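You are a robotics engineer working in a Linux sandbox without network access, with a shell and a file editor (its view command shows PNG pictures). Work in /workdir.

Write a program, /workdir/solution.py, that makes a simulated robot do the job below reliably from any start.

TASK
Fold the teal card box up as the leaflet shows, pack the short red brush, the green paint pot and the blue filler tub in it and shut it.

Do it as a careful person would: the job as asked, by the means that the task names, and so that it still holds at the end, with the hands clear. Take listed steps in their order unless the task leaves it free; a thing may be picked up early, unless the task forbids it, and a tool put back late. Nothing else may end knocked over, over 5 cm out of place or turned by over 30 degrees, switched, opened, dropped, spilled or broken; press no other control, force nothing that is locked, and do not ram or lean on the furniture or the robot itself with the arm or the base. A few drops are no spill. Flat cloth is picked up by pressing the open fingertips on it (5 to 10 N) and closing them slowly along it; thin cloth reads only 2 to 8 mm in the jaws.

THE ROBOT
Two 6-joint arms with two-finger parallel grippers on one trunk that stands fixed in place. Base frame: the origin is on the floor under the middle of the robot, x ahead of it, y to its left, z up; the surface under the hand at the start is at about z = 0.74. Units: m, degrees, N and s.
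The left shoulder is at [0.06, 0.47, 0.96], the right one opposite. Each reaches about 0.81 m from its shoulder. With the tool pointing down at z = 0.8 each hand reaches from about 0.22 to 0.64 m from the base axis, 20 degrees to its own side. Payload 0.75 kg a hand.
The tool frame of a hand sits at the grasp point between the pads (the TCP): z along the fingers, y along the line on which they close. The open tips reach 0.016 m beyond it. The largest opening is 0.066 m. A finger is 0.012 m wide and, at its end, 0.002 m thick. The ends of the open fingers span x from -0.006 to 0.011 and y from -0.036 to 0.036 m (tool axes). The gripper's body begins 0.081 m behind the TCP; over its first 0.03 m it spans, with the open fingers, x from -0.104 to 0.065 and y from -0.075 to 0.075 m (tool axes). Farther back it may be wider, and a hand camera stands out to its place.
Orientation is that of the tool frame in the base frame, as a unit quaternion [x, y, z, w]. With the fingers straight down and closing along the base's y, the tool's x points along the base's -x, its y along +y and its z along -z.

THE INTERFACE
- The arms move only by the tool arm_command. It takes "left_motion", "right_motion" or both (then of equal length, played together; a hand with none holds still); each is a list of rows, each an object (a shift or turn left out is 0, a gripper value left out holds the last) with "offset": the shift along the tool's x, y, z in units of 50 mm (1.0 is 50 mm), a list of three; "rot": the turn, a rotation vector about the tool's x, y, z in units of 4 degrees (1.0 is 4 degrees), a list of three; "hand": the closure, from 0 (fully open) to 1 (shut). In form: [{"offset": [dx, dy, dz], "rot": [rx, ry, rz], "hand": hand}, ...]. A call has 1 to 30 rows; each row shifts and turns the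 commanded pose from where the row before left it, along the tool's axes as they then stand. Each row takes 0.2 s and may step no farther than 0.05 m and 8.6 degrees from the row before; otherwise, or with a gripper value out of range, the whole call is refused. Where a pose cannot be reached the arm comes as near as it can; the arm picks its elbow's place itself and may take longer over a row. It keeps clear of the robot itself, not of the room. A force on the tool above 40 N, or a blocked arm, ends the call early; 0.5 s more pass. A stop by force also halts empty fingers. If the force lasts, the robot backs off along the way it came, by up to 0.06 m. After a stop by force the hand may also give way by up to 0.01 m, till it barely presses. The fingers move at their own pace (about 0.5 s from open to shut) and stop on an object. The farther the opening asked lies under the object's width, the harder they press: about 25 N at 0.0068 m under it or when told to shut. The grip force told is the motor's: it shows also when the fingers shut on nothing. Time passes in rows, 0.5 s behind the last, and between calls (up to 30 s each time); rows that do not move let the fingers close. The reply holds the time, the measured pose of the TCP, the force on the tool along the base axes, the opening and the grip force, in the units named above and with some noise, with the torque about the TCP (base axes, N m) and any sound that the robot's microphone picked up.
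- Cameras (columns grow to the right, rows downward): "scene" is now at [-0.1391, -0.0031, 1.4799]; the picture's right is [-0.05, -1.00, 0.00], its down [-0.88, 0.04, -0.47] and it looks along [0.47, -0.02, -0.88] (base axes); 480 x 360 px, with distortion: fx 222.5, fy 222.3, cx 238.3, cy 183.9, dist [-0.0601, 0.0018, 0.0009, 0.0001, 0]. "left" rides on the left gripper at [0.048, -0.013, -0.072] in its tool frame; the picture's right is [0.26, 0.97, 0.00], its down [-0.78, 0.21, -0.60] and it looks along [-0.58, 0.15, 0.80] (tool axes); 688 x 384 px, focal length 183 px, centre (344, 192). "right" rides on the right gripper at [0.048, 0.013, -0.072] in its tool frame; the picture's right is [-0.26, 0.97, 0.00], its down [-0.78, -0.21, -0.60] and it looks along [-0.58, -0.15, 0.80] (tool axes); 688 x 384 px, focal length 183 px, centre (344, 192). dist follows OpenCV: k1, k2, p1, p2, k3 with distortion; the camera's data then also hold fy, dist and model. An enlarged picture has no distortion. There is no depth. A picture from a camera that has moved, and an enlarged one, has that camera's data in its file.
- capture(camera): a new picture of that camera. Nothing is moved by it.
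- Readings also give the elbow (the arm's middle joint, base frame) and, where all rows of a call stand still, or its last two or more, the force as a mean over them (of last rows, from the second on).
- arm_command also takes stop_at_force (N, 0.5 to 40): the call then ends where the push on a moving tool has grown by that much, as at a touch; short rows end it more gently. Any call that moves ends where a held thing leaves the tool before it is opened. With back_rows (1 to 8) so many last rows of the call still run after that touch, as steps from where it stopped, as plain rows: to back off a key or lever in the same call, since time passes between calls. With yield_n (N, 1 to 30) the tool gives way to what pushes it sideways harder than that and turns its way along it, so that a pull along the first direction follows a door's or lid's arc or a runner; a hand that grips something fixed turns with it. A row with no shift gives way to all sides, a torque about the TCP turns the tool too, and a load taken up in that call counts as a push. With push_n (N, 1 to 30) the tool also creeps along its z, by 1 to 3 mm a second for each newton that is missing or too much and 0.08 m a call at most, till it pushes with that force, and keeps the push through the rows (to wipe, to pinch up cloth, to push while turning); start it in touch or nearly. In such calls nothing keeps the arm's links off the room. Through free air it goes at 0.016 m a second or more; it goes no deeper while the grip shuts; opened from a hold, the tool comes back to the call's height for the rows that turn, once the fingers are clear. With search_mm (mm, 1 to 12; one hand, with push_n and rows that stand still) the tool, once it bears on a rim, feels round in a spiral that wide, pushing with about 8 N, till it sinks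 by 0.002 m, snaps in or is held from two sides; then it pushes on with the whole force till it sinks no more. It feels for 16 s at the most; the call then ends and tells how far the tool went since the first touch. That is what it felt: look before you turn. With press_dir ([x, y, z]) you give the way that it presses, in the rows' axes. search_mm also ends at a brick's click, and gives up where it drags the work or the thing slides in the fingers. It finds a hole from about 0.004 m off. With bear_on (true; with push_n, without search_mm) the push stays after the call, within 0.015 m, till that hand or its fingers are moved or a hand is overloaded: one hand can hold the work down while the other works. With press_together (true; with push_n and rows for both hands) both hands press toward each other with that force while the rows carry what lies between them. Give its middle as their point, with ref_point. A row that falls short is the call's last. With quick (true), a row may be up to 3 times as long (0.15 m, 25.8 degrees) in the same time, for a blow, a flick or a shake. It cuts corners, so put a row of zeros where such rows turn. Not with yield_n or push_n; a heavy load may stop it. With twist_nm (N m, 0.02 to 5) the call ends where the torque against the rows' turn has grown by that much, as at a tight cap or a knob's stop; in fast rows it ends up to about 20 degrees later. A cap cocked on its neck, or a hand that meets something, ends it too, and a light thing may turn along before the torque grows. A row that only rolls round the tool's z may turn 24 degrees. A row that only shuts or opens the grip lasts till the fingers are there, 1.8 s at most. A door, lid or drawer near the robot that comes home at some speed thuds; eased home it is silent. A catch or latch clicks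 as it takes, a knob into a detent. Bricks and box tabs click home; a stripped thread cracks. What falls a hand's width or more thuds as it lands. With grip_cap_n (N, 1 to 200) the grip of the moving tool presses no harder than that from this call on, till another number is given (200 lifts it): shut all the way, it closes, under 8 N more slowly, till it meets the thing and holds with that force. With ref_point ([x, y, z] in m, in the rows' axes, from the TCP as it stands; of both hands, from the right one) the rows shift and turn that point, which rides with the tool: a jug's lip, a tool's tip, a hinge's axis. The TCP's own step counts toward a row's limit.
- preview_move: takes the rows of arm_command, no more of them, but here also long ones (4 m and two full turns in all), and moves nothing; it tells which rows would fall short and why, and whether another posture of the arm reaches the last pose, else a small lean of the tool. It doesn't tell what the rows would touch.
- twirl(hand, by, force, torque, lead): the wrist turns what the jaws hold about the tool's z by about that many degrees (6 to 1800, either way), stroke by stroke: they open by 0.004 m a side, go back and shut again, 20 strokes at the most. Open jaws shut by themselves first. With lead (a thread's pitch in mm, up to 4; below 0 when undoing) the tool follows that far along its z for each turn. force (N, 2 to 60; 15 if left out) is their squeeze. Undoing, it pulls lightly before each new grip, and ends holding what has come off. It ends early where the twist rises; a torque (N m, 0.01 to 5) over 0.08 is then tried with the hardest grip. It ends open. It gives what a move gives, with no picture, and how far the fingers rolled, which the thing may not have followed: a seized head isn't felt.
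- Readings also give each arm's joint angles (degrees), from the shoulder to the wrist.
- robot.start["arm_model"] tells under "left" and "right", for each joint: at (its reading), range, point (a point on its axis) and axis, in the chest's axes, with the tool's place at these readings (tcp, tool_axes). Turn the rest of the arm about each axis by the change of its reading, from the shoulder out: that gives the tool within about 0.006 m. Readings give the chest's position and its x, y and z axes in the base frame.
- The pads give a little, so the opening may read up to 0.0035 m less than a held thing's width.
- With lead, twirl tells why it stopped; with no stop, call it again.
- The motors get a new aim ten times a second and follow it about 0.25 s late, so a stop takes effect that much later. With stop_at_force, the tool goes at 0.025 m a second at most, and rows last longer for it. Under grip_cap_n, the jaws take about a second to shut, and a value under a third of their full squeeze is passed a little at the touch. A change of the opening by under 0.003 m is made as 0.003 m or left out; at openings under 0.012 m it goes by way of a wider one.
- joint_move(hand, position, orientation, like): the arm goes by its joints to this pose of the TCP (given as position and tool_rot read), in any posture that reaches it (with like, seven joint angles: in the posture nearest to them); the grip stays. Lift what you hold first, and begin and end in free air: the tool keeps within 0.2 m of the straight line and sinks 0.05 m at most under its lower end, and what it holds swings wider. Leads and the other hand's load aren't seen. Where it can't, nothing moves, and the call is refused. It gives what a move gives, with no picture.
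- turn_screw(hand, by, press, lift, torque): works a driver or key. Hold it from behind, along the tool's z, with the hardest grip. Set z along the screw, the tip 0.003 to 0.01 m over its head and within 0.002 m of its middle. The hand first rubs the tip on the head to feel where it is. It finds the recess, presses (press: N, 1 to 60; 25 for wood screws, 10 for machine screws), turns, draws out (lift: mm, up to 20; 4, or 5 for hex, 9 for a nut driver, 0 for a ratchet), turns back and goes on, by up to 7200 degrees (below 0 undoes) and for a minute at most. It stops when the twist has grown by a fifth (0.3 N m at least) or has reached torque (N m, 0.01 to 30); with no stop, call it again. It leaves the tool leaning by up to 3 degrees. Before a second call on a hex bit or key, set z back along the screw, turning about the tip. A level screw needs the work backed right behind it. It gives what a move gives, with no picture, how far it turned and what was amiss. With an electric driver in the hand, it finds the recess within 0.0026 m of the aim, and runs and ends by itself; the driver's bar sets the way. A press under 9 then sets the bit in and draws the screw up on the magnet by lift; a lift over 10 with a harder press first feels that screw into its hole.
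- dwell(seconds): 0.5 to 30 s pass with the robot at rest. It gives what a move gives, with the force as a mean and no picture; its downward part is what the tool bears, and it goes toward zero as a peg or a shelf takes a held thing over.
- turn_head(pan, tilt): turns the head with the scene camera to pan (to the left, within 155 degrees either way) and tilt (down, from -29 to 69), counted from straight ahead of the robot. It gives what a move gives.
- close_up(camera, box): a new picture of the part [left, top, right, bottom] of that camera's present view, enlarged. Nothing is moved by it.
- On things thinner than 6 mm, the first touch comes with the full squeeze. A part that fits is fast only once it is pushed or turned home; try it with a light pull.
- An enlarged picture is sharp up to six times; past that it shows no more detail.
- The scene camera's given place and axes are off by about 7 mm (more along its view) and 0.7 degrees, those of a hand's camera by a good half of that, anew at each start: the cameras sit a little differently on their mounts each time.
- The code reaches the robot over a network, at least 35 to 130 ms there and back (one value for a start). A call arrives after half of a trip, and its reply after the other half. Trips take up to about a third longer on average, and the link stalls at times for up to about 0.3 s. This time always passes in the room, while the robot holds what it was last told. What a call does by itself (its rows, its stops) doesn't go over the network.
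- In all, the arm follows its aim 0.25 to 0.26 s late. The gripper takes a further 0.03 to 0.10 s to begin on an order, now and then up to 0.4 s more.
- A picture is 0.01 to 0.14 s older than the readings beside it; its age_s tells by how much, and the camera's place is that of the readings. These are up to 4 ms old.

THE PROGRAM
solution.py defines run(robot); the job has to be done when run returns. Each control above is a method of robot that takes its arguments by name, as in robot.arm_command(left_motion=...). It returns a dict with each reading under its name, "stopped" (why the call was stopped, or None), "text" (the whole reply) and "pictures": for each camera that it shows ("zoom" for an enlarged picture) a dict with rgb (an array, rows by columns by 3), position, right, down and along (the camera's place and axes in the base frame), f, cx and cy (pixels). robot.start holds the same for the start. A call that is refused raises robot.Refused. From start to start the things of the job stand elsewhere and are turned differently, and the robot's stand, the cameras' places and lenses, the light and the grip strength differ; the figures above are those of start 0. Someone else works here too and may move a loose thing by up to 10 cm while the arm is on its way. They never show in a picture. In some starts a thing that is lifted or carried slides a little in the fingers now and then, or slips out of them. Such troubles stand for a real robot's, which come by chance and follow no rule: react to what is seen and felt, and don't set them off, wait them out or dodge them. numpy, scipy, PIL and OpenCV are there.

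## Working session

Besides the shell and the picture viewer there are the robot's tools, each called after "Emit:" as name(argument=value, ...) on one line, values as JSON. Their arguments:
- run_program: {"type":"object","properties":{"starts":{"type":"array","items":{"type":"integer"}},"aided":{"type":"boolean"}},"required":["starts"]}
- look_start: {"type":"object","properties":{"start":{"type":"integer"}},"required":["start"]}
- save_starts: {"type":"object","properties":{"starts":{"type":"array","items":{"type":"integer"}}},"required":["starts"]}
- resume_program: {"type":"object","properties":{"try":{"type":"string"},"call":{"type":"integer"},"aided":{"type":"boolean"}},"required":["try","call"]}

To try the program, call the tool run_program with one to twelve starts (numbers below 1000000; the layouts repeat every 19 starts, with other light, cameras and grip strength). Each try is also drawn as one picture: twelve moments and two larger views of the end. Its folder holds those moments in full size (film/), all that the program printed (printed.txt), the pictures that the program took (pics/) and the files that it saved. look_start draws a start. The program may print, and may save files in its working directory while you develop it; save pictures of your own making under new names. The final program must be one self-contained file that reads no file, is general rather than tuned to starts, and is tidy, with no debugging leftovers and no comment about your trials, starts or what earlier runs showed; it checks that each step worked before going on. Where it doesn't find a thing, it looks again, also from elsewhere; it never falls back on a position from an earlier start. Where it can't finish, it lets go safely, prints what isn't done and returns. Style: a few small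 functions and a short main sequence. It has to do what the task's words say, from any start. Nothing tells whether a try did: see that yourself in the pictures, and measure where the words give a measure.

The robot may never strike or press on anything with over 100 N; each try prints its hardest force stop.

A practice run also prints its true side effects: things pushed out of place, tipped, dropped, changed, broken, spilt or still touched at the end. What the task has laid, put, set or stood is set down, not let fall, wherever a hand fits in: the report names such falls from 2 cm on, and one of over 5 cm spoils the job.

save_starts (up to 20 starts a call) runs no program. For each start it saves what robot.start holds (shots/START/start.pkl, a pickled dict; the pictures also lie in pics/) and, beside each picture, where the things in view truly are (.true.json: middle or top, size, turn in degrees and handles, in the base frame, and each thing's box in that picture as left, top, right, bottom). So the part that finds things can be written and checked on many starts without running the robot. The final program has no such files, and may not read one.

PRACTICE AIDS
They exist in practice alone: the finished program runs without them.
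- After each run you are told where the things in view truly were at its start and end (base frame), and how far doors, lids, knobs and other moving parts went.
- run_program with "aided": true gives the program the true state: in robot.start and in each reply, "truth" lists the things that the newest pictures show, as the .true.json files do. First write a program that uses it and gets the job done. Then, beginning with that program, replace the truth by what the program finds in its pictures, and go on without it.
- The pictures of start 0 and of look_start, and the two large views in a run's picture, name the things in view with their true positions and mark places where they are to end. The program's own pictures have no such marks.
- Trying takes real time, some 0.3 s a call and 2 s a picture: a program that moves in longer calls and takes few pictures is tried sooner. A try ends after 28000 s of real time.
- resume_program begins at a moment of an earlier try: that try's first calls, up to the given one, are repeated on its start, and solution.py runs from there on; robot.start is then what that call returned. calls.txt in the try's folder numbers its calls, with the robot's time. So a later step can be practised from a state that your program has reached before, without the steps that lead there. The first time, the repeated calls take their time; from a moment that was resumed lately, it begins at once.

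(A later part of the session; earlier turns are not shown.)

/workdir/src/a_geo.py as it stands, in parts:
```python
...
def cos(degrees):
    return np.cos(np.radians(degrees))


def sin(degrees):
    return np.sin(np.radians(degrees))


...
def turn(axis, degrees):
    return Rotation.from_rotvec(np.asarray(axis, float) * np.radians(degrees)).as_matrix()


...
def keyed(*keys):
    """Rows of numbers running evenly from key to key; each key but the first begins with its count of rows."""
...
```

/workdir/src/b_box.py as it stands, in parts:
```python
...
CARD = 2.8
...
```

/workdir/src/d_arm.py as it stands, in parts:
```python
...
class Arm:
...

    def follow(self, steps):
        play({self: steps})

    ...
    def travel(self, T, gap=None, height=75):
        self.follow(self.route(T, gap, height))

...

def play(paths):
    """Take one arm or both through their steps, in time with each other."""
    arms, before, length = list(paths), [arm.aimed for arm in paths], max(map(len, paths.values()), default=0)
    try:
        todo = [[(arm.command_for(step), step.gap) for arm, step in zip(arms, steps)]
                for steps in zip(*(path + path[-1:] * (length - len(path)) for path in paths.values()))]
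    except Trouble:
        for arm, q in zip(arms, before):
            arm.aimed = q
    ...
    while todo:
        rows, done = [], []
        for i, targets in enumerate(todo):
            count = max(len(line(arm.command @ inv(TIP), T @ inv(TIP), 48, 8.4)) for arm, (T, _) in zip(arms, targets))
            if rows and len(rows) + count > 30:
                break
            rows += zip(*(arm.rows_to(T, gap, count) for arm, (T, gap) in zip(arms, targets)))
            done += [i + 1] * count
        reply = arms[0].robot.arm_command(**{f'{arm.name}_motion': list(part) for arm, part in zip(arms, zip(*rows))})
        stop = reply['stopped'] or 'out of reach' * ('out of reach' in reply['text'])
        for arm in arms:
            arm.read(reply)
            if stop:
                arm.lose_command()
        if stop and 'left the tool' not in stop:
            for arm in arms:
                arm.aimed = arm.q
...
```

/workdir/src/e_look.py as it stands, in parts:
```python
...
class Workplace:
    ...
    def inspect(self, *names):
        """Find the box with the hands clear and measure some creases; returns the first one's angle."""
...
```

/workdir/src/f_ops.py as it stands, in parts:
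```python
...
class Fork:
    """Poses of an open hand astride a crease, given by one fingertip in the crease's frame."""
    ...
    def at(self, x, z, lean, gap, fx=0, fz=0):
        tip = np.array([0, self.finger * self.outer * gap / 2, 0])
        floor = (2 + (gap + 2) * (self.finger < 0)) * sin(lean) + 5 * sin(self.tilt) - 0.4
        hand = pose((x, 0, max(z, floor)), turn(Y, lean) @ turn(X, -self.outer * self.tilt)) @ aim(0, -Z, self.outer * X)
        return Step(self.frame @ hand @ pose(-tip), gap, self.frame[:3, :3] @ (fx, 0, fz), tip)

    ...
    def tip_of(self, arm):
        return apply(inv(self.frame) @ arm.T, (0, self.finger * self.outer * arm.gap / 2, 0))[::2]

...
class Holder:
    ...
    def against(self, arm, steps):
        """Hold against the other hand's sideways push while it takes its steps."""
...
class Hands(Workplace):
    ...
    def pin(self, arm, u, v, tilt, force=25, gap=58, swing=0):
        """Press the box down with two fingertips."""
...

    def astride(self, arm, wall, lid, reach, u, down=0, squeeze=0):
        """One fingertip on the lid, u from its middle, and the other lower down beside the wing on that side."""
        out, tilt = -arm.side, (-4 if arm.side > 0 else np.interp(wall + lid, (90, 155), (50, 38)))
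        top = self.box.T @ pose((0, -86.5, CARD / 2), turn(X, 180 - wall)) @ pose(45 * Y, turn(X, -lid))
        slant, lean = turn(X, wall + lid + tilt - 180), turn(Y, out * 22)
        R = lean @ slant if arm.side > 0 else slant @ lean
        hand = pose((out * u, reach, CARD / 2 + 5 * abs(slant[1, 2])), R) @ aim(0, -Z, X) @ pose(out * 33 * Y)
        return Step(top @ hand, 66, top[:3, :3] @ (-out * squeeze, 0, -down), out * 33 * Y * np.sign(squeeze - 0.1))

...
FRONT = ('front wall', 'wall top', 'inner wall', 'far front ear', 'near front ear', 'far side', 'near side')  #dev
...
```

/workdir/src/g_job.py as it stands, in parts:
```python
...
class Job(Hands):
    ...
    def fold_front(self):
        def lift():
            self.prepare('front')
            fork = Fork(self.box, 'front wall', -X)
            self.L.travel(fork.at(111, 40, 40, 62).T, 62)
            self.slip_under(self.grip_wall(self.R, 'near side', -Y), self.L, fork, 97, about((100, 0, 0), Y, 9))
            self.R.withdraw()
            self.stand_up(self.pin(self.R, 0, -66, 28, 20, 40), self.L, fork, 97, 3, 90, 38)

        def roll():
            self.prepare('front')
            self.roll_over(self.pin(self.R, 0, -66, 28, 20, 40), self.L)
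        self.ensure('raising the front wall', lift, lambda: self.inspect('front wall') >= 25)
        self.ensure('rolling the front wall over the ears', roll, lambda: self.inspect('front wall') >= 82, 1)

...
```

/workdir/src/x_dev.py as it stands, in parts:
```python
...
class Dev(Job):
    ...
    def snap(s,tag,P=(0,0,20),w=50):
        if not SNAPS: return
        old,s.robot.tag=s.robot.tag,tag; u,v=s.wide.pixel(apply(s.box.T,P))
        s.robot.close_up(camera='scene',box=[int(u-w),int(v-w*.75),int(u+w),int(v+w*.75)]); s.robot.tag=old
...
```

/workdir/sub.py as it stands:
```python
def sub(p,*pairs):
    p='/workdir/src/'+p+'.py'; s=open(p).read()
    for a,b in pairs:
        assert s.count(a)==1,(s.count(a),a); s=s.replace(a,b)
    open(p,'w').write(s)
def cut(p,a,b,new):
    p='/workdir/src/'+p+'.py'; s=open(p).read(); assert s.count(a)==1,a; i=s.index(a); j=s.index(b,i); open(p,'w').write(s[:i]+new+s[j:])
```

```bash
cd /workdir && python3 - <<'E'
from sub import *
sub('d_arm',("def play(paths):","def play(paths, **options):"),
("for arm, part in zip(arms, zip(*rows))})","for arm, part in zip(arms, zip(*rows))}, **options)"),
("    def follow(self, steps):\n        play({self: steps})","    def follow(self, steps, **options):\n        play({self: steps}, **options)"))
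E
cat > src/x_dev2.py <<'E'

def roll_over(self, holder, arm):
    fork, start = Fork(self.box, 'front wall', -X, finger=-1), self.box.angle['front wall']
    def behind(r, angle, gap, force):
        R = turn(-Y, angle)
        (x, _, z), (fx, _, fz) = R @ (r, 0, -CARD / 2 - 2), R @ Z * force
        return fork.at(x, z, 20, gap, fx, fz)
    def rolled(bend, radius, lean, force):
        R = turn(-Y, 90 + bend)
        x, _, z = 45.3 * Z + turn(-Y, min(bend / 2, 70)) @ Z * 6.7 + R @ (radius, 0, -CARD / 2 - 2 * max(cos(bend), 0))
        gap = (2 - x) * cos(lean) + max(0, (z - 47) * sin(lean), (2 - x) * sin(lean) ** 2) if bend >= 90 else 60 - bend * 0.2
        fx, _, fz = R @ Z * force
        return fork.at(x, z, lean, gap, fx * (bend < 90), fz)
    def squeezing(lean, down, z=14):
        step = fork.at(-7, z, lean, 8.6, 0, -down)
        step.gap = 0
        return step
    def rep(t):
        self.rep(t+f' grip {arm.grip} z {fork.tip_of(arm)[1]:.1f} clicks {arm.clicks}', arm, *FRONT)
    arm.travel(fork.at(97 * cos(start) + 16, 97 * sin(start) - 9, 20, 30).T, 30, height=120)
    holder.against(arm, [behind(*key) for key in keyed((92, start - 4, 30, 0), (4, 88, start + 13, 40, 0.5), (7, 88, 90, 60, 2.5))])
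    K = keyed((0, 36, 20, 4), (7, 45, 36, 20, 6), (7, 90, 35, 20, 5), (7, 135, 33, 6, 5), (3, 152, 33, -4, 4), (3, 170, 33, -4, 2))
    holder.against(arm, [rolled(*key) for key in K[1:]]); rep('170')
    holder.against(arm, [squeezing(0, 2)] * 4); rep('sq')
    for cap in 14, 9:
        arm.follow([squeezing(0,2)]*5, grip_cap_n=cap); rep(f'cap {cap}')
    arm.follow([squeezing(0,4,z) for z in np.linspace(14,6,8)], grip_cap_n=9); rep('low')
    for cap in 200, 9, 200, 6, 200:
        arm.follow([squeezing(-5,4,6)]*5, grip_cap_n=cap); rep(f'cap {cap}')
    self.snap('roll',(0,80,30),35)
    for cap in 12, 200:
        arm.follow([squeezing(*key) for key in keyed((4, 4,8), (4, 4, 10,8), (8, -15, 10,8), (4, 0, 6,8))], grip_cap_n=cap); rep(f'rock {cap}')
    raise Halt
Dev.roll_over=roll_over
E
./mk 7 050_start0 6
```

```text
050_start0 call 197
```

Emit:
resume_program(try="050_start0", call=197, aided=true)

```text
start 0: the program ran to its end; ended at 441 s after 20 calls; force stops 0; side effects: kit box is still touched; kit box front is still touched; kit box inner is still touched; picture: runs/052_start0/film.png
truly, at the start (base frame, m): teal card box middle [0.324, -0.05, 0.741], turned -160.0 degrees; short red brush middle [0.38, 0.311, 0.748], turned -38.0 degrees; teal card box inside top [0.325, -0.051, 0.743], turned -160.0 degrees; green paint pot middle [0.413, 0.16, 0.757], turned 0.0 degrees; blue filler tub middle [0.491, 0.271, 0.754], turned 42.0 degrees; teal card box left front ear middle [0.388, 0.093, 0.742], turned to -0.0 degrees (shut 90.0, open 0.0); teal card box inner wall middle [0.269, 0.101, 0.742], turned to -0.0 degrees (shut 90.0, open 0.0); teal card box wall top middle [0.278, 0.077, 0.742], turned to -0.0 degrees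 (shut 90.0, open 0.0); teal card box right side middle [0.222, -0.087, 0.741], turned to 0.0 degrees (shut 90.0, open 0.0); leaflet middle [0.644, 0.089, 0.873], turned -90.0 degrees; teal card box front wall middle [0.287, 0.053, 0.742], turned to 0.0 degrees (shut 90.0, open 0.0); teal card box back wall middle [0.362, -0.152, 0.741], turned to 0.0 degrees (shut 90.0, open 0.0); teal card box right front ear middle [0.183, 0.018, 0.742], turned to 0.0 degrees (shut 90.0, open 0.0); teal card box right back ear middle [0.259, -0.189, 0.741], turned to 0.0 degrees (shut 90.0, open 0.0); teal card box left side middle [0.427, -0.012, 0.741], turned to 0.0 degrees (shut 90.0, open 0.0); teal card box left back ear middle [0.464, -0.114, 0.742], turned to 0.0 degrees (shut 90.0, open 0.0)
truly, at the end (base frame, m): teal card box middle [0.347, -0.032, 0.741], turned 174.0 degrees; short red brush middle [0.38, 0.311, 0.748], turned -38.0 degrees; teal card box inside top [0.346, -0.033, 0.743], turned 174.0 degrees; green paint pot middle [0.272, 0.259, 0.757], turned 1.0 degrees; blue filler tub middle [0.491, 0.271, 0.754], turned 42.0 degrees; teal card box inner wall middle [0.354, 0.048, 0.768], turned to 119.5 degrees (shut 90.0, open 0.0); teal card box front wall middle [0.355, 0.054, 0.764], turned to 90.5 degrees (shut 90.0, open 0.0); teal card box wall top middle [0.355, 0.051, 0.788], turned to 59.9 degrees (shut 90.0, open 0.0); teal card box back wall middle [0.336, -0.14, 0.741], turned to 0.2 degrees (shut 90.0, open 0.0); teal card box left front ear middle [0.413, 0.045, 0.765], turned to 90.0 degrees (shut 90.0, open 0.0); teal card box right front ear middle [0.296, 0.057, 0.765], turned to 90.0 degrees (shut 90.0, open 0.0); teal card box left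 back ear middle [0.426, -0.149, 0.764], turned to -8.4 degrees (shut 90.0, open 0.0); teal card box right back ear middle [0.246, -0.131, 0.764], turned to -6.8 degrees (shut 90.0, open 0.0); teal card box left side middle [0.433, -0.04, 0.764], turned to 87.9 degrees (shut 90.0, open 0.0); teal card box right side middle [0.26, -0.023, 0.764], turned to 87.9 degrees (shut 90.0, open 0.0); teal card box lid middle [0.325, -0.244, 0.742], turned to -0.2 degrees (shut 90.0, open 0.0)
truly, parts that move: teal card box left front ear turns from 90 (shut) to 0 (open) degrees: -0 at the start, -0 to 91.5 on the way, 90 at the end; teal card box inner wall turns from 90 (shut) to 0 (open) degrees: -0 at the start, -0 to 119.8 on the way, 119.5 at the end; teal card box wall top turns from 90 (shut) to 0 (open) degrees: -0 at the start, -0 to 60.8 on the way, 59.9 at the end; teal card box right side turns from 90 (shut) to 0 (open) degrees: 0 at the start, 0 to 87.9 on the way, 87.9 at the end; teal card box front wall turns from 90 (shut) to 0 (open) degrees: 0 at the start, 0 to 90.6 on the way, 90.5 at the end; teal card box back wall turns from 90 (shut) to 0 (open) degrees: 0 at the start, 0 to 0.2 on the way, 0.2 at the end; teal card box right front ear turns from 90 (shut) to 0 (open) degrees: 0 at the start, 0 to 91.5 on the way, 90 at the end; teal card box right back ear turns from 90 (shut) to 0 (open) degrees: 0 at the start, -6.9 to 0 on the way, -6.8 at the end
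```

```bash
cd /workdir; cat runs/052*/out.txt | cut -c1-200 | sed -E 's/box \[[^]]*\] \[[^]]*\]//'
```

```text
== 7 rolling the front wall over the ears t 0
[199] look err [ 3.4 -0.4 -0.6] moved [-0.9  0.2  0.2]
[201] look err [ 3.5 -0.6 -0.7] moved [ 0.1 -0.3 -0. ]
[202] . pinned   | gap 40.0 err [-0.8 -0.   1.3] F [  1.   3. -13.]
[205] . 170 grip 5.5 z 22.3 clicks 0  F=91 T=56 I=104 fS=87 fF=92 nS=87 nF=92 | gap 18.7 err [ 0.5 -1.9  7. ] F [ 0. -0. -4.]
[206] . sq grip 15.4 z 21.8 clicks 0  F=91 T=60 I=120 fS=88 fF=90 nS=88 nF=90 | gap 8.3 err [0.7 0.7 7.8] F [ 3. -3. -8.]
[207] . cap 14 grip 15.2 z 21.8 clicks 0  F=91 T=60 I=120 fS=88 fF=90 nS=88 nF=90 | gap 8.3 err [0.7 0.7 7.8] F [ 3. -3. -8.]
[208] . cap 9 grip 15.1 z 21.8 clicks 0  F=91 T=60 I=120 fS=88 fF=90 nS=88 nF=90 | gap 8.3 err [0.7 0.7 7.8] F [ 2. -2. -6.]
[209] . low grip 15.8 z 20.8 clicks 0  F=90 T=60 I=119 fS=88 fF=90 nS=88 nF=90 | gap 8.5 err [ 1.   0.6 14.8] F [  7.  -7. -17.]
[210] . cap 200 grip 16.2 z 19.5 clicks 0  F=91 T=61 I=119 fS=88 fF=90 nS=88 nF=90 | gap 8.8 err [ 1.6  0.7 13.5] F [  4.  -5. -14.]
[211] . cap 9 grip 16.7 z 19.4 clicks 0  F=91 T=61 I=119 fS=88 fF=90 nS=88 nF=90 | gap 8.8 err [ 1.7  0.7 13.4] F [  4.  -5. -13.]
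[212] . cap 200 grip 16.5 z 19.4 clicks 0  F=91 T=61 I=119 fS=88 fF=90 nS=88 nF=90 | gap 8.8 err [ 1.8  0.6 13.4] F [  4.  -6. -16.]
[213] . cap 6 grip 16.4 z 19.4 clicks 0  F=91 T=61 I=119 fS=88 fF=90 nS=88 nF=90 | gap 8.8 err [ 1.9  0.5 13.4] F [  5.  -6. -16.]
[214] . cap 200 grip 16.8 z 19.4 clicks 0  F=91 T=61 I=119 fS=88 fF=90 nS=88 nF=90 | gap 8.8 err [ 1.9  0.5 13.4] F [  5.  -6. -16.]
[216] . rock 12 grip 12.0 z 15.5 clicks 0  F=90 T=61 I=119 fS=88 fF=90 nS=88 nF=90 | gap 8.6 err [2.2 0.3 7.5] F [  4.  -4. -15.]
[217] . rock 200 grip 24.9 z 12.4 clicks 0  F=90 T=60 I=120 fS=88 fF=90 nS=88 nF=90 | gap 8.3 err [2.1 0.5 4.4] F [  1.  -2. -10.]
end t 440.7 calls 217
```

```bash
cd /workdir && for r in $(ls -d runs/0[2-4]*); do f=$r/out.txt; [ -f $f ] || f=$r/printed.txt; if grep -q "squeezed" $f 2>/dev/null; then echo $r; grep -E "roll 135| low |squeezed|lean -?[0-9]|click" $f | sed -E 's/box \[[^]]*\] \[[^]]*\]//' | cut -c1-150 | head -12; fi; done | tail -75
```

```text
runs/020_start0
[146] squeezed  I=1 fS=86 fF=5 fB=-11 nS=85 nF=-10 nB=-10 | gap 0.0 grip 17.4 err [ 4.7 -2.1 67.2] F [  37.2  -68.8 -110.4]
runs/023_start0
[150] squeezed  F=91 T=58 I=121 fS=88 fF=90 fB=-11 nS=88 nF=90 nB=-10 | gap 8.1 grip 25.1 err [1.2 0.1 7.1] F [  4.6  -6.9 -12.7]
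runs/026_start0
[147] squeezed  F=90 T=99 I=56 fS=92 fF=91 fB=-41 nS=92 nF=91 nB=-40 | gap 17.1 grip 24.9 err [ 0.2 -5.4 10.4] F [ 0.8 -0.9 -8.3]
runs/028_start0
[152] squeezed  F=0 T=0 I=0 fS=88 fF=88 nS=87 nF=90 | gap 0.0 grip 19.3 err [-0.3  0.1  0.5] F [-0.7  0.6  1. ]
[153] squeezed  F=0 T=0 I=0 fS=88 fF=88 nS=87 nF=90 | gap 0.0 grip 19.5 err [-0.4  0.2  0.6] F [-0.7  0.6  1.2]
[154] squeezed  F=0 T=0 I=0 fS=88 fF=88 nS=87 nF=90 | gap 0.0 grip 19.5 err [-0.4  0.3  0.8] F [-0.6  0.5  1.2]
runs/030_start0
[157] squeezed  F=89 T=95 I=64 fS=90 fF=90 nS=90 nF=90 | gap 19.6 grip 22.5 err [ 0.3 -5.8  8.8] F [ 1.1 -0.5 -7.1]
[158] squeezed  F=89 T=94 I=65 fS=90 fF=90 nS=90 nF=90 | gap 19.4 grip 22.0 err [ 0.3 -5.7  9. ] F [ 0.5  0.6 -5.3]
[159] squeezed  F=89 T=93 I=66 fS=90 fF=90 nS=90 nF=90 | gap 19.3 grip 21.0 err [ 0.3 -5.7  9.3] F [ 0.7  0.3 -5.7]
runs/031_start0
[149] roll 135  F=88 T=98 I=32 fS=90 fF=90 nS=90 nF=90 | gap 34.9 grip 1.2 err [-0.6  0.6  2.3] F [ 0.9 -0.6 -4.9]
[155] squeezed  F=90 T=71 I=109 fS=90 fF=90 nS=90 nF=90 | gap 8.3 grip 24.2 err [1.7 0.3 7.7] F [ 1.9 -2.4 -4.5]
[156] squeezed  F=90 T=71 I=109 fS=90 fF=90 nS=90 nF=90 | gap 8.3 grip 24.8 err [1.7 0.3 7.7] F [ 1.9 -2.4 -4.5]
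TEXT 162 heard: click, click
runs/032_start0
[150] roll 135  F=89 T=98 I=33 fS=90 fF=90 nS=90 nF=90 | gap 34.9 grip 2.1 err [-0.5  0.4  1.1] F [ 1.7 -2.2 -6.9]
[151] squeezed  F=89 T=75 I=96 fS=90 fF=90 nS=90 nF=90 | gap 13.9 grip 19.0 err [ 1.6 -2.5  6.2] F [ 0.1  0.3 -2.9]
runs/033_start0
[150] roll 135  F=89 T=98 I=34 fS=90 fF=90 nS=90 nF=90 | gap 34.4 grip 2.6 err [-0.6  0.7  1.5] F [ 0.9 -1.4 -5. ]
[151] low  F=88 T=97 I=48 fS=90 fF=90 nS=90 nF=90 | gap 36.9 grip 5.2 err [-3.  -1.8 -2.7] F [-2.2  4.2  0.7]
[152] squeezed  F=90 T=71 I=110 fS=90 fF=90 nS=90 nF=90 | gap 8.5 grip 18.6 err [-2.7  0.8 -0.9] F [ 1.9 -2.3 -6.1]
[153] lean -5  F=90 T=79 I=102 fS=90 fF=90 nS=90 nF=90 | gap 8.8 grip 19.4 err [-2.8 -1.  -2.3] F [  0.8   0.2 -11.7]
TEXT 154 heard: click, click
[154] lean -10  F=91 T=80 I=101 fS=90 fF=90 nS=90 nF=90 | gap 10.4 grip 23.2 err [-2.9 -1.8 -3.5] F [-1.5  3.8 -2. ]
[155] lean -15  F=91 T=80 I=101 fS=90 fF=90 nS=90 nF=90 | gap 13.9 grip 25.2 err [-3.  -1.7 -3.9] F [-1.1  3.  -1.8]
[156] lean -20  F=91 T=80 I=101 fS=90 fF=90 nS=90 nF=90 | gap 17.3 grip 24.8 err [-3.1 -1.6 -4.1] F [-2.7  4.4  3.9]
[157] lean 0  F=90 T=80 I=101 fS=90 fF=90 nS=90 nF=90 | gap 8.3 grip 23.6 err [-2.6  0.3 -2.8] F [-1.1  2.1 -7. ]
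runs/039_start0
[287] squeezed  F=89? T=81 I=98 B=90 L=38 FL=103 fS=90 fF=90? fB=90 fW=114 nS=90 nF=90? nB=90 nW=49 | gap 66.1 grip 0.2 err [-1.1  1.4  0.2] F [-12.2 
[287] squeezed  F=89? T=81 I=98 B=90 L=38 FL=103 fS=90 fF=90? fB=90 fW=114 nS=90 nF=90? nB=90 nW=49 | gap 0.0 grip 19.8 err [-2.7 -3.1  4.2] F [ 8.3  
runs/040_start0
[288] squeezed  F=89? T=81 I=98 B=90 L=38 FL=103 fS=90 fF=90? fB=90 fW=103 nS=90 nF=90? nB=90 nW=71 | gap 66.1 grip 0.0 err [1.4 1.7 1.6] F [-7.3  0.7
[288] squeezed  F=89? T=81 I=98 B=90 L=38 FL=103 fS=90 fF=90? fB=90 fW=103 nS=90 nF=90? nB=90 nW=71 | gap 66.1 grip 0.5 err [-5.3  0.5  0.8] F [ 7.9  
runs/041_start0
[288] squeezed  F=89 T=81 I=98 B=90 L=37 FL=103 fS=90 fF=90? fB=90 fW=116 nS=90 nF=90? nB=90? nW=114 | gap 66.1 grip 0.0 err [0.9 0.9 3.7] F [-13.2  -
[288] squeezed  F=89 T=81 I=98 B=90 L=37 FL=103 fS=90 fF=90? fB=90 fW=116 nS=90 nF=90? nB=90? nW=114 | gap 66.1 grip 0.4 err [ 5.1  4.2 -0.1] F [11.4 
runs/042_start0
[289] squeezed  F=89 T=81 I=98 B=90 L=37 FL=103 fS=90 fF=90? fB=90 fW=116 nS=90 nF=90? nB=90? nW=115 | gap 66.1 grip 0.0 err [-0.   2.2  3.1] F [-13.4
[289] squeezed  F=89 T=81 I=98 B=90 L=37 FL=103 fS=90 fF=90? fB=90 fW=116 nS=90 nF=90? nB=90? nW=115 | gap 66.1 grip 0.0 err [ 7.7  4.2 -0.2] F [ 7.1 
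runs/043_start0
[289] squeezed  F=89 T=81 I=98 B=90 L=36 FL=103 fS=90 fF=90? fB=90 fW=116 nS=90 nF=90? nB=90? nW=114 | gap 66.1 grip 0.2 err [0.  2.2 2.7] F [-11.5  -
[289] squeezed  F=89 T=81 I=98 B=90 L=36 FL=103 fS=90 fF=90? fB=90 fW=116 nS=90 nF=90? nB=90? nW=114 | gap 66.1 grip 0.1 err [ 8.   4.5 -0.2] F [ 7.1 
```

```bash
cd /workdir && cat > src/x_dev2.py <<'E'

def roll_over(self, holder, arm):
    fork, start = Fork(self.box, 'front wall', -X, finger=-1), self.box.angle['front wall']
    def behind(r, angle, gap, force):
        R = turn(-Y, angle)
        (x, _, z), (fx, _, fz) = R @ (r, 0, -CARD / 2 - 2), R @ Z * force
        return fork.at(x, z, 20, gap, fx, fz)
    def rolled(top, bend, radius, lean, force):
        R = turn(-Y, 90 + bend)
        x, _, z = 45.3 * Z + turn(-Y, top) @ Z * 6.7 + R @ (radius, 0, -CARD / 2 - 2 * max(cos(bend), 0))
        gap = max((2 - x) / cos(lean), 60 - bend * 0.2 if bend < 90 else 0)
        fx, _, fz = R @ Z * force
        return fork.at(x, z, lean, gap, fx * (bend < 90), fz)
    def closing(x, z, lean, down, shut=False):
        step = fork.at(x, z, lean, (1.6 - x) * cos(lean) - (47 - z) * sin(min(lean, 0)), 0, -down)
        step.gap *= not shut
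        return step
    def rep(t):
        self.rep(t+f' grip {arm.grip} tip {fork.tip_of(arm)} clicks {arm.clicks}', arm, *FRONT)
    arm.travel(fork.at(97 * cos(start) + 16, 97 * sin(start) - 9, 20, 30).T, 30, height=120)
    holder.against(arm, [behind(*key) for key in keyed((92, start - 4, 30, 0), (4, 88, start + 13, 40, 0.5), (7, 88, 90, 60, 2.5))])
    def run(f,*keys):
        for a,b in zip(keys,keys[1:]):
            holder.against(arm,[f(*k) for k in keyed(a[-len(b)+1:],b)[1:]]); rep(str(b[1:]))
    run(rolled,(0,0,36,20,4),(7,30,45,34,20,6),(6,55,80,24,20,8),(5,90,100,10,20,15),(8,95,105,10,20,15),(6,95,115,33,16,6),(4,95,135,35,6,5),(4,95,150,38,0,5))
    run(closing,(-27,11,0,3),(3,-22,8,-5,2),(3,-15,6,-6,1),(3,-7,6,2,2))
    holder.against(arm,[closing(-7,6,2,2,True)]*4); rep('shut')
    for lean, down in (-10, 12), (-14, 14), (-18, 16):
        if arm.clicks < 2:
            arm.follow([closing(-7,6,*key,True) for key in keyed((4, 4), (3, 2, down), (8, lean, down), (4, 0, 8))]); rep(f'rock {lean}')
    raise Halt
Dev.roll_over=roll_over
E
./mk 7 050_start0 6; cat > oo <<'E'
#!/bin/bash
cat $(ls -d runs/${1}* | tail -1)/out.txt | grep -v "view\|error\|mount" | sed -E 's/box \[[^]]*\] \[[^]]*\] ?//' | cut -c1-190
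E
chmod +x oo
```

```text
050_start0 call 197
```

Emit:
resume_program(try="050_start0", call=197, aided=true)

```text
start 0: the program ran to its end; ended at 434 s after 19 calls; force stops 0; side effects: kit box is still touched; kit box front is still touched; kit box inner is still touched; picture: runs/053_start0/film.png
truly, at the start (base frame, m): teal card box middle [0.324, -0.05, 0.741], turned -160.0 degrees; short red brush middle [0.38, 0.311, 0.748], turned -38.0 degrees; teal card box inside top [0.325, -0.051, 0.743], turned -160.0 degrees; green paint pot middle [0.413, 0.16, 0.757], turned 0.0 degrees; blue filler tub middle [0.491, 0.271, 0.754], turned 42.0 degrees; teal card box left front ear middle [0.388, 0.093, 0.742], turned to -0.0 degrees (shut 90.0, open 0.0); teal card box inner wall middle [0.269, 0.101, 0.742], turned to -0.0 degrees (shut 90.0, open 0.0); teal card box wall top middle [0.278, 0.077, 0.742], turned to -0.0 degrees (shut 90.0, open 0.0); teal card box right side middle [0.222, -0.087, 0.741], turned to 0.0 degrees (shut 90.0, open 0.0); leaflet middle [0.644, 0.089, 0.873], turned -90.0 degrees; teal card box front wall middle [0.287, 0.053, 0.742], turned to 0.0 degrees (shut 90.0, open 0.0); teal card box back wall middle [0.362, -0.152, 0.741], turned to 0.0 degrees (shut 90.0, open 0.0); teal card box right front ear middle [0.183, 0.018, 0.742], turned to 0.0 degrees (shut 90.0, open 0.0); teal card box right back ear middle [0.259, -0.189, 0.741], turned to 0.0 degrees (shut 90.0, open 0.0); teal card box left side middle [0.427, -0.012, 0.741], turned to 0.0 degrees (shut 90.0, open 0.0); teal card box left back ear middle [0.464, -0.114, 0.742], turned to 0.0 degrees (shut 90.0, open 0.0)
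truly, at the end (base frame, m): teal card box middle [0.346, -0.031, 0.741], turned 174.0 degrees; short red brush middle [0.38, 0.311, 0.748], turned -38.0 degrees; teal card box inside top [0.346, -0.032, 0.743], turned 174.0 degrees; green paint pot middle [0.272, 0.259, 0.757], turned 1.0 degrees; blue filler tub middle [0.491, 0.271, 0.754], turned 42.0 degrees; teal card box inner wall middle [0.354, 0.049, 0.765], turned to 100.4 degrees (shut 90.0, open 0.0); teal card box front wall middle [0.355, 0.055, 0.764], turned to 89.9 degrees (shut 90.0, open 0.0); teal card box wall top middle [0.354, 0.052, 0.787], turned to 80.1 degrees (shut 90.0, open 0.0); teal card box back wall middle [0.336, -0.14, 0.741], turned to 0.2 degrees (shut 90.0, open 0.0); teal card box left front ear middle [0.413, 0.047, 0.765], turned to 89.6 degrees (shut 90.0, open 0.0); teal card box right front ear middle [0.296, 0.058, 0.765], turned to 89.6 degrees (shut 90.0, open 0.0); teal card box left back ear middle [0.426, -0.147, 0.764], turned to -8.4 degrees (shut 90.0, open 0.0); teal card box right back ear middle [0.246, -0.13, 0.764], turned to -6.8 degrees (shut 90.0, open 0.0); teal card box left side middle [0.433, -0.039, 0.764], turned to 88.8 degrees (shut 90.0, open 0.0); teal card box right side middle [0.26, -0.022, 0.764], turned to 88.8 degrees (shut 90.0, open 0.0); teal card box lid middle [0.326, -0.243, 0.742], turned to -0.2 degrees (shut 90.0, open 0.0)
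truly, parts that move: teal card box left front ear turns from 90 (shut) to 0 (open) degrees: -0 at the start, -0 to 98.5 on the way, 89.6 at the end; teal card box inner wall turns from 90 (shut) to 0 (open) degrees: -0 at the start, -0 to 107.8 on the way, 100.4 at the end; teal card box wall top turns from 90 (shut) to 0 (open) degrees: -0 at the start, -0 to 97.7 on the way, 80.1 at the end; teal card box right side turns from 90 (shut) to 0 (open) degrees: 0 at the start, 0 to 90.2 on the way, 88.8 at the end; teal card box front wall turns from 90 (shut) to 0 (open) degrees: 0 at the start, 0 to 92 on the way, 89.9 at the end; teal card box back wall turns from 90 (shut) to 0 (open) degrees: 0 at the start, 0 to 0.2 on the way, 0.2 at the end; teal card box right front ear turns from 90 (shut) to 0 (open) degrees: 0 at the start, 0 to 108.7 on the way, 89.6 at the end; teal card box right back ear turns from 90 (shut) to 0 (open) degrees: 0 at the start, -6.9 to 0 on the way, -6.8 at the end
```

```bash
cd /workdir; ./oo
```

```text
== 7 rolling the front wall over the ears t 0
[199] look err [ 3.4 -0.3 -0.6] moved [-0.9  0.2  0.2]
[201] look err [ 3.5 -0.6 -0.7] moved [ 0.1 -0.3 -0. ]
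[202] . pinned  | gap 39.8 err [-1.9  0.7  1.3] F [  1.   2. -14.]
[205] . (30, 45, 34, 20, 6) grip 0.0 tip [-26.8  76.8] clicks 0 F=92 T=33 I=13 fS=78 fF=98 nS=84 nF=109 | gap 49.7 err [-2.2 -2.  -0.2] F [-3.  1.  1.]
[206] . (55, 80, 24, 20, 8) grip 1.4 tip [-33.6  54.4] clicks 0 F=87 T=72 I=14 fS=85 fF=98 nS=85 nF=94 | gap 45.0 err [-2.5 -4.4 -1. ] F [-6.  8.  2.]
[207] . (90, 100, 10, 20, 15) grip 12.2 tip [-16.2  42.7] clicks 0 F=84 T=92 I=21 fS=90 fF=89 nS=90 nF=89 | gap 24.7 err [-3.   2.9 -2.9] F [-2.  3. -8.]
[208] . (95, 105, 10, 20, 15) grip 13.2 tip [-15.5  41.9] clicks 0 F=85 T=91 I=25 fS=90 fF=89 nS=90 nF=89 | gap 23.8 err [-2.9  3.  -2.2] F [-2.  2. -9.]
[209] . (95, 115, 33, 16, 6) grip 0.2 tip [-34.8  29. ] clicks 0 F=88 T=98 I=25 fS=90 fF=90 nS=90 nF=90 | gap 40.9 err [-2.7  2.5 -2.9] F [-4.  5.  5.]
[210] . (95, 135, 35, 6, 5) grip 2.0 tip [-30.5  20.4] clicks 0 F=88 T=98 I=39 fS=90 fF=90 nS=90 nF=90 | gap 34.7 err [-1.8  2.  -0.4] F [ 1. -2. -3.]
[211] . (95, 150, 38, 0, 5) grip 3.8 tip [-25.4  14.7] clicks 0 F=88 T=98 I=51 fS=90 fF=90 nS=90 nF=90 | gap 29.2 err [-0.8  1.6  2.3] F [ 1. -2. -4.]
[212] . (-22, 8, -5, 2) grip 3.0 tip [-22.6  10.6] clicks 0 F=89 T=98 I=58 fS=90 fF=90 nS=90 nF=90 | gap 27.2 err [-0.3 -0.5  2.6] F [ 1. -1. -6.]
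[213] . (-15, 6, -6, 1) grip 13.8 tip [-20.2   9.9] clicks 0 F=89 T=96 I=62 fS=90 fF=90 nS=90 nF=90 | gap 24.7 err [-0.2 -3.3  4. ] F [ 1.  0. -4.]
[214] . (-7, 6, 2, 2) grip 13.2 tip [-11.9  12.6] clicks 0 F=89 T=76 I=94 fS=88 fF=90 nS=88 nF=90 | gap 15.3 err [-0.2 -1.6  6.5] F [ 1. -1. -6.]
[215] . shut grip 22.7 tip [-7.  12.3] clicks 0 F=90 T=70 I=108 fS=88 fF=90 nS=88 nF=90 | gap 9.7 err [-0.1  0.5  6.2] F [ 1. -1. -4.]
TEXT 216 heard: click, click
[216] . rock -10 grip 19.9 tip [-5.5 10.2] clicks 2 F=90 T=80 I=100 fS=89 fF=90 nS=89 nF=90 | gap 8.5 err [-0.1  1.5  4.2] F [  4.  -5. -16.]
end t 433.7 calls 216
```

```bash
cd /workdir && rm src/x_dev2.py && python3 - <<'E'
from sub import *
sub('d_arm',("def play(paths, **options):","def play(paths):"),
("for arm, part in zip(arms, zip(*rows))}, **options)","for arm, part in zip(arms, zip(*rows))})"),
("    def follow(self, steps, **options):\n        play({self: steps}, **options)","    def follow(self, steps):\n        play({self: steps})"))
cut('f_ops',"    def roll_over(self, holder, arm):","    def astride(",'''    def roll_over(self, holder, arm, fork):
        """Stand the front wall up and roll its inner wall over the ears, one finger leading and one backing the wall."""
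        def rolled(wall, top, bend, radius, lean, gap, force):
            R = turn(-Y, wall + bend)
            hinge = turn(-Y, wall) @ (45.3 * X + turn(-Y, top) @ X * 6.7)
            (x, _, z), (fx, _, fz) = hinge + R @ (radius, 0, -CARD / 2 - 2 * max(sin(wall + bend), 0)), R @ Z * force
            return fork.at(x, z, lean, max(gap, (2 - x) / cos(lean)), min(fx, 0), fz)
        wall = self.box.angle['front wall']
        if self.box.angle['inner wall'] > 20:
            keys = (wall, 40, 90, 36, 40, 62, 0), (9, 90, 70, 100, 30, 20, 42, 3)
            arm.travel(rolled(*keys[0]).T, 62, height=110)
        else:
            keys = ((wall - 4, 0, 0, 40, 20, 30, 0), (4, wall + 13, 0, 0, 36, 20, 40, 0.5), (7, 90, 0, 0, 36, 20, 60, 3),
                    (7, 90, 30, 45, 34, 20, 51, 6), (6, 90, 55, 80, 24, 20, 44, 8))
            arm.travel(fork.at(97 * cos(wall) + 16, 97 * sin(wall) - 9, 20, 30).T, 30, height=120)
        self.box.angle.update({'wall top': 80, 'inner wall': 100})
        holder.against(arm, [rolled(*key) for key in keyed(
            *keys, (5, 90, 90, 100, 12, 20, 20, 14), (8, 90, 95, 105, 12, 20, 20, 14), (6, 90, 95, 115, 33, 16, 20, 6),
            (4, 90, 95, 135, 35, 6, 20, 5), (4, 90, 95, 150, 38, 0, 20, 5))])
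        self.rep(f'rolled {fork.tip_of(arm)}', arm, *FRONT)  #dev

    def click_home(self, holder, arm, fork):
        """Squeeze the inner wall against the front wall, and rock it downward until its tabs click into their slots."""
        def closing(x, z, lean, down, opening=1):
            step = fork.at(x, z, lean, (1.6 - x) * cos(lean) - (47 - z) * sin(min(lean, 0)), 0, -down)
            step.gap *= opening
            return step
        arm.clicks = 0
        holder.against(arm, [closing(*key) for key in keyed((-27, 11, 0, 3), (3, -22, 8, -5, 2), (3, -15, 6, -6, 1), (3, -7, 6, 2, 2))]
                       + [closing(-7, 6, 2, 2, 0)] * 4)
        self.rep(f'squeezed {fork.tip_of(arm)} {arm.grip}', arm, *FRONT)  #dev
        for lean, down in (-10, 12), (-14, 14), (-18, 16), (-18, 20):
            if not arm.clicks:
                arm.follow([closing(-7, 6, *key, 0) for key in keyed((4, 4), (3, 2, down), (8, lean, down), (4, 0, 8))])
                self.rep(f'rocked {lean}', arm, *FRONT)  #dev
        gap = 30 if arm.clicks else 66
        arm.follow([fork.at(-3 - opening / 2, z, 0, opening) for z, opening in keyed((9, 9), (4, 12, gap), (5, 90, gap))])
        self.rep('out', arm, *FRONT)  #dev
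        self.box.angle['front wall'] = 90 if arm.clicks else 50

''')
sub('g_job',("""            self.roll_over(self.pin(self.R, 0, -66, 28, 20, 40), self.L)
""","""            holder, fork = self.pin(self.R, 0, -66, 28, 20, 40), Fork(self.box, 'front wall', -X, finger=-1)
            self.roll_over(holder, self.L, fork)
            self.click_home(holder, self.L, fork)
"""),("self.inspect('front wall') >= 82, 1)","self.inspect('front wall') >= 82)"))
E
./mk 11 050_start6 6
```

```text
050_start6 call 201
```

Emit:
resume_program(try="050_start6", call=201, aided=true)

```text
start 6: the program ran to its end; ended at 828 s after 184 calls; force stops 1, the hardest at 40 N; side effects: none; picture: runs/054_start6/film.png
truly, at the start (base frame, m): teal card box middle [0.381, -0.209, 0.741], turned -172.0 degrees; short red brush middle [0.418, 0.025, 0.748], turned -34.0 degrees; teal card box inside top [0.382, -0.21, 0.743], turned -172.0 degrees; green paint pot middle [0.315, 0.193, 0.757], turned 33.0 degrees; blue filler tub middle [0.469, 0.218, 0.754], turned -37.0 degrees; teal card box front wall middle [0.366, -0.1, 0.741], turned to -0.0 degrees (shut 90.0, open 0.0); teal card box wall top middle [0.363, -0.075, 0.741], turned to -0.0 degrees (shut 90.0, open 0.0); teal card box right front ear middle [0.258, -0.113, 0.741], turned to -0.0 degrees (shut 90.0, open 0.0); teal card box inner wall middle [0.359, -0.05, 0.741], turned to 0.0 degrees (shut 90.0, open 0.0); teal card box right side middle [0.273, -0.224, 0.741], turned to 0.0 degrees (shut 90.0, open 0.0); teal card box left front ear middle [0.474, -0.083, 0.741], turned to -0.0 degrees (shut 90.0, open 0.0); teal card box left side middle [0.489, -0.194, 0.741], turned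 to 0.0 degrees (shut 90.0, open 0.0); teal card box back wall middle [0.396, -0.317, 0.741], turned to -0.0 degrees (shut 90.0, open 0.0); teal card box right back ear middle [0.288, -0.331, 0.741], turned to 0.0 degrees (shut 90.0, open 0.0); teal card box left back ear middle [0.504, -0.301, 0.741], turned to 0.0 degrees (shut 90.0, open 0.0); teal card box lid middle [0.411, -0.42, 0.741], turned to 0.0 degrees (shut 90.0, open 0.0)
truly, at the end (base frame, m): teal card box middle [0.375, 0.092, 0.742], turned -177.0 degrees; short red brush middle [0.385, 0.26, 0.748], turned 1.0 degrees; teal card box inside top [0.375, 0.09, 0.743], turned -177.0 degrees; green paint pot middle [0.288, 0.263, 0.757], turned 36.0 degrees; blue filler tub middle [0.469, 0.218, 0.754], turned -37.0 degrees; teal card box wall top middle [0.371, 0.175, 0.787], turned to 82.1 degrees (shut 90.0, open 0.0); teal card box right front ear middle [0.312, 0.172, 0.765], turned to 89.6 degrees (shut 90.0, open 0.0); teal card box lid flap middle [0.392, -0.205, 0.759], turned to 80.8 degrees (shut 90.0, open 0.0); teal card box front wall middle [0.37, 0.179, 0.764], turned to 89.4 degrees (shut 90.0, open 0.0); teal card box inner wall middle [0.371, 0.172, 0.765], turned to 96.9 degrees (shut 90.0, open 0.0); teal card box right lid wing middle [0.297, -0.129, 0.757], turned to 60.4 degrees (shut 90.0, open 0.0); teal card box right side middle [0.288, 0.087, 0.764], turned to 88.8 degrees (shut 90.0, open 0.0); teal card box lid middle [0.387, -0.121, 0.741], turned to 0.0 degrees (shut 90.0, open 0.0); teal card box left side middle [0.462, 0.097, 0.764], turned to 88.8 degrees (shut 90.0, open 0.0); teal card box left lid wing middle [0.477, -0.119, 0.757], turned to 61.3 degrees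 (shut 90.0, open 0.0); leaflet middle [0.676, -0.48, 0.873], turned 90.0 degrees
truly, parts that move: teal card box front wall turns from 90 (shut) to 0 (open) degrees: -0 at the start, -0 to 90.5 on the way, 89.4 at the end; teal card box wall top turns from 90 (shut) to 0 (open) degrees: -0 at the start, -0 to 98.6 on the way, 82.1 at the end; teal card box right front ear turns from 90 (shut) to 0 (open) degrees: -0 at the start, -17.5 to 147.2 on the way, 89.6 at the end; teal card box inner wall turns from 90 (shut) to 0 (open) degrees: 0 at the start, 0 to 108.9 on the way, 96.9 at the end; teal card box right side turns from 90 (shut) to 0 (open) degrees: 0 at the start, 0 to 142.3 on the way, 88.8 at the end; teal card box left front ear turns from 90 (shut) to 0 (open) degrees: -0 at the start, -18.9 to 145.2 on the way, 89.6 at the end; teal card box left side turns from 90 (shut) to 0 (open) degrees: 0 at the start, 0 to 142.8 on the way, 88.8 at the end; teal card box back wall turns from 90 (shut) to 0 (open) degrees: -0 at the start, -0.9 to 0.3 on the way, -0 at the end
```

```bash
cd /workdir; ./oo
```

```text
== 7 rolling the front wall over the ears t 0
[203] look err [ 4.1  0.4 -0.8] moved [ 0.4  0.1 -0.1]
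[205] look err [ 4.  -0.  -0.8] moved [-0.1 -0.4 -0. ]
[206] . pinned  | gap 39.8 err [0.2 2.3 1.2] F [ -2.  -5. -14.]
STOPPED 209 stopped in row 22 (left hand): the held thing left the tool; the commanded pose is now the measured one
TEXT 209 stopped in row 22 (left hand): the held thing left the tool; the commanded pose is now the measured one
[210] . rolled [-24.5  14.5] F=90 T=98 I=50 fS=91 fF=90 nS=91 nF=90 | gap 28.4 err [0.5 2.1 2. ] F [ 0. -1. -2.]
[211] . squeezed [-5.8 12.8] 31.2 F=90 T=70 I=109 fS=88 fF=90 nS=88 nF=90 | gap 9.0 err [1.5 1.5 6.8] F [ 1. -1. -6.]
TEXT 212 heard: click, click
[212] . rocked -10 F=90 T=80 I=100 fS=89 fF=90 nS=89 nF=90 | gap 8.4 err [2.  2.  4.9] F [  1.  -2. -10.]
[213] . out F=89 T=80 I=99 fS=89 fF=90 nS=89 nF=90 | gap 29.6 err [ 1.3  2.2 -0.4] F [ 1. -2. -2.]
[218] look err [-2.   3.   0.6] moved [-5.7  3.8  1.4]
[218] measured F=90(89) at [351.2 -24.1] -5.1
== 8 folding the back ears in t 461.7
[221] look err [-1.8  3.2  0.6] moved [ 0.2  0.2 -0. ]
[223] look err [ 2.8  2.4 -0.5] moved [ 4.7 -0.8 -1.1]
[224] . gripped F=90 | gap 8.4 err [-0.4 -1.2  4.2] F [ 2. -2. -6.]
[228] look err [ 1.5  3.3 -0.5] moved [ 0.1 -2.9  0.4]
[231] . gripped F=90 | gap 8.4 err [-3.1 -0.1 -0.8] F [1. 1. 2.]
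[235] . top fS=89 fB=151 | gap 23.6 err [ 2.  -0.8  1.5] F [ 2.  3. -2.]
[241] . top nS=89 nB=147 | gap 23.4 err [-2.3  1.3  0.5] F [-1.  0.  0.]
[247] look err [ 1.1  3.4 -0.3] moved [-0.6  3.3  0. ]
[247] measured fB=89(90) nB=85(87) at [361.8   5.8] 0.6
== 9 folding the far wing up t 534.2
[250] look err [ 1.1  3.4 -0.3] moved [-0.  -0.1 -0. ]
[253] . gripped F=90 | gap 8.4 err [-2.   0.4 -1.2] F [-0.  1.  3.]
[257] look err [ 0.7  3.8 -0. ] moved [2.1 3.  0.3]
[259] look err [0.6 3.8 0. ] moved [0. 0. 0.]
[260] . pinned  | gap 58.0 err [-1.9 -4.5  1.8] F [ -2.   6. -18.]
[264] . touch fW=1 | gap 63.6 err [-1.8  0.7  0. ] F [-18.  -3.   3.]
[265] . up 19 [33.6  9.8] fW=15 | gap 64.0 err [-2.3  0.2 -1.1] F [-19.  -3.   5.]
STOPPED 266 stopped in row 6 (left hand): the force on the tool passed its limit at 40 N (the readings are from after the stop); the commanded pose is now the measured one
TEXT 266 stopped in row 6 (left hand): the force on the tool passed its limit at 40 N (the readings are from after the stop); the commanded pose is now the measured one
folding the far wing up: a move fell short: stopped in row 6 (left hand): the force on the tool passed its limit at 40 N (the readings are from after the stop); the commanded pose is now the
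[271] look err [0.9 3.8 0.1] moved [ 4.6 -0.6 -0.3]
[271] measured fW=0(2) at [349.7  87.4] 0.0
[273] look err [0.6 3.8 0.1] moved [-0.2  0.   0. ]
[275] look err [0.6 3.8 0.1] moved [ 0.1  0.  -0. ]
[276] . pinned  | gap 58.2 err [-4.  -3.8  1.5] F [ -2.   7. -17.]
[280] . touch fW=2 | gap 63.6 err [-3.1  1.   0.3] F [-18.  -3.   2.]
[281] . up 20 [33.4 10.6] fW=17 | gap 64.0 err [-2.5  1.2 -0.3] F [-19.  -3.   4.]
[283] look err [1.6 3.8 0.2] moved [ 1.4 -0.4  0. ]
[283] . off fW=9 | gap 61.6 err [-0.6 -0.9  0.9] F [-0.  0.  4.]
[285] . under fW=9 | gap 59.8 err [-1.   0.3  0.3] F [-6. -1. -0.]
[287] . top 90/104 fW=90 | gap 24.4 err [ 1.4 -0.2  1.1] F [-9. -3.  2.]
[288] . top 115 fW=117 | gap 24.4 err [-1.8  2.7 -0.1] F [-7. -3.  1.]
[289] . top 114 fW=116 | gap 24.0 err [-4.8  2.1 -0.7] F [-4. -1. -1.]
[290] . top 108 fW=110 | gap 23.8 err [-5.6  2.2 -0.1] F [-4. -1.  3.]
[296] look err [0.9 3.9 0. ] moved [-0.7  3.8  0.4]
[296] measured fW=60(62) at [350.3  87.8] -0.2
== 10 folding the near wing up t 634.0
[299] look err [ 0.8  4.  -0.1] moved [-0.   0.  -0.1]
[301] look err [ 1.   3.8 -0.2] moved [ 0.1 -0.1 -0. ]
[302] . gripped F=90 | gap 8.4 err [-0.6 -1.4 -0.8] F [ 1.  0. -1.]
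[306] look err [ 1.4  4.  -0.4] moved [ 1.3  3.5 -0.3]
[308] look err [ 1.4  3.9 -0.4] moved [ 0.  -0.1 -0. ]
[309] . pinned  | gap 58.2 err [-2.5 -3.2  2.1] F [ -2.   4. -19.]
[313] . touch nW=1 | gap 64.0 err [ 2.3 -2.  -0.2] F [15.  4. -8.]
[314] . up 18 [33.4  9.2] nW=15 | gap 64.0 err [ 2.5 -2.2 -1.8] F [13. -1.  5.]
[316] look err [ 2.1  3.8 -1. ] moved [-0.6 -0.2  0.1]
[316] . off nW=3 | gap 61.6 err [ 0.4 -0.2  0.5] F [ 1.  2. -4.]
[318] . under nW=2 | gap 60.2 err [-0.6 -0.5  0.9] F [ 8.  2. -5.]
[320] look err [ 2.5  4.2 -0.7] moved [-0.3  0.5  0.8]
[320] . top 110/104 nW=3 | gap 25.6 err [10.1 -2.5  3.2] F [-0. -1.  0.]
[321] . top 115 nW=3 | gap 25.6 err [12.2 -1.4  3.6] F [-3. -4.  6.]
[322] . top 107 nW=3 | gap 25.6 err [11.5 -1.3  4.7] F [-3. -2.  1.]
[323] . top 105 nW=3 | gap 25.6 err [11.5 -1.2  4.7] F [-3. -2.  1.]
[329] look err [ 1.   3.9 -0.2] moved [-1.9  0.5  0.5]
[329] measured nW=-5(3) at [391.6  99.1] 1.1
[331] look err [ 1.   3.6 -0.1] moved [-0.1 -0.2  0.1]
[333] look err [1.2 3.8 0. ] moved [0.2 0.1 0.1]
[334] . pinned  | gap 58.2 err [-1.3 -4.3  2.2] F [ -8.  16. -11.]
[338] . touch nW=3 | gap 64.0 err [ 0.1 -1.4 -0.5] F [18.  4. -9.]
[339] . up 18 [34.3  9.6] nW=18 | gap 64.0 err [ 1.6 -1.4 -1.3] F [15.  1.  3.]
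[341] look err [ 2.5  3.9 -0.5] moved [ 0.2 -0.4  0.4]
[341] . off nW=10 | gap 61.6 err [ 1.  -0.7  0.2] F [-1.  1. -1.]
[343] . under nW=9 | gap 60.6 err [-2.4 -1.3 -0.3] F [ 9.  4. -7.]
[345] look err [ 2.2  4.1 -0.7] moved [-2.7  1.9  1.1]
[345] . top 97/104 nW=97 | gap 24.4 err [1.3 1.  1.5] F [ 1. -4.  2.]
[346] . top 110 nW=111 | gap 24.4 err [1.8 0.5 1. ] F [ 4. -1. -1.]
[347] . top 108 nW=109 | gap 24.4 err [3.7 0.1 0.8] F [ 4. -1.  1.]
[348] . top 107 nW=108 | gap 24.4 err [ 5.1 -0.1  1. ] F [ 4. -0.  1.]
[354] look err [ 1.   3.5 -0.2] moved [-2.3 -0.3  0.5]
[354] measured nW=135(60) at [387.1  99.9] 3.6
== 11 folding the flap up t 760.7
[357] look err [1.  3.1 0.1] moved [-0.1 -0.1  0. ]
[359] look err [1.1 3.4 0.1] moved [0.1 0.3 0. ]
[360] . pinned  | gap 58.2 err [-2.4 -3.1  1.8] F [ -3.   8. -18.]
[364] . touch FL=0 | gap 61.6 err [-13.4  33.5   4.6] F [0. 1. 2.]
[365] . up 110 [-5.9 19.9] FL=0 | gap 61.6 err [-13.   40.1  10.4] F [-1.  0.  5.]
[367] look err [0.9 3.8 0.3] moved [ 1.3 -1.5  0.1]
[367] . off FL=0 | gap 61.6 err [-0.3 -1.1  0.8] F [-1. -0.  1.]
[370] . touch FL=0 | gap 65.6 err [-0.2 -1.4 -0.1] F [  3.  19. -13.]
[371] . up 18 [38.  10.8] FL=18 | gap 65.0 err [-0.1 -1.8  0.3] F [  3.  20. -16.]
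[373] look err [0.9 4.  0.3] moved [-0.   0.5  0. ]
[373] . off FL=44 | gap 62.0 err [-0.  -0.5  0.5] F [ 1.  1. -3.]
[375] . under FL=48 | gap 59.2 err [-3.9  9.7  2.5] F [ 1.  3. -3.]
[377] . top 143/140 FL=146 | gap 23.8 err [-2.2  1.7 -1.1] F [-1.  3. -4.]
[378] . top 139 FL=141 | gap 23.6 err [-2.9  3.4 -0.3] F [-0.  2. -4.]
[384] look err [1.  3.3 0.2] moved [-0.5  3.  -0.2]
[384] measured FL=77(81) at [387.5 100.3] 3.7
end t 828.0 calls 385
```

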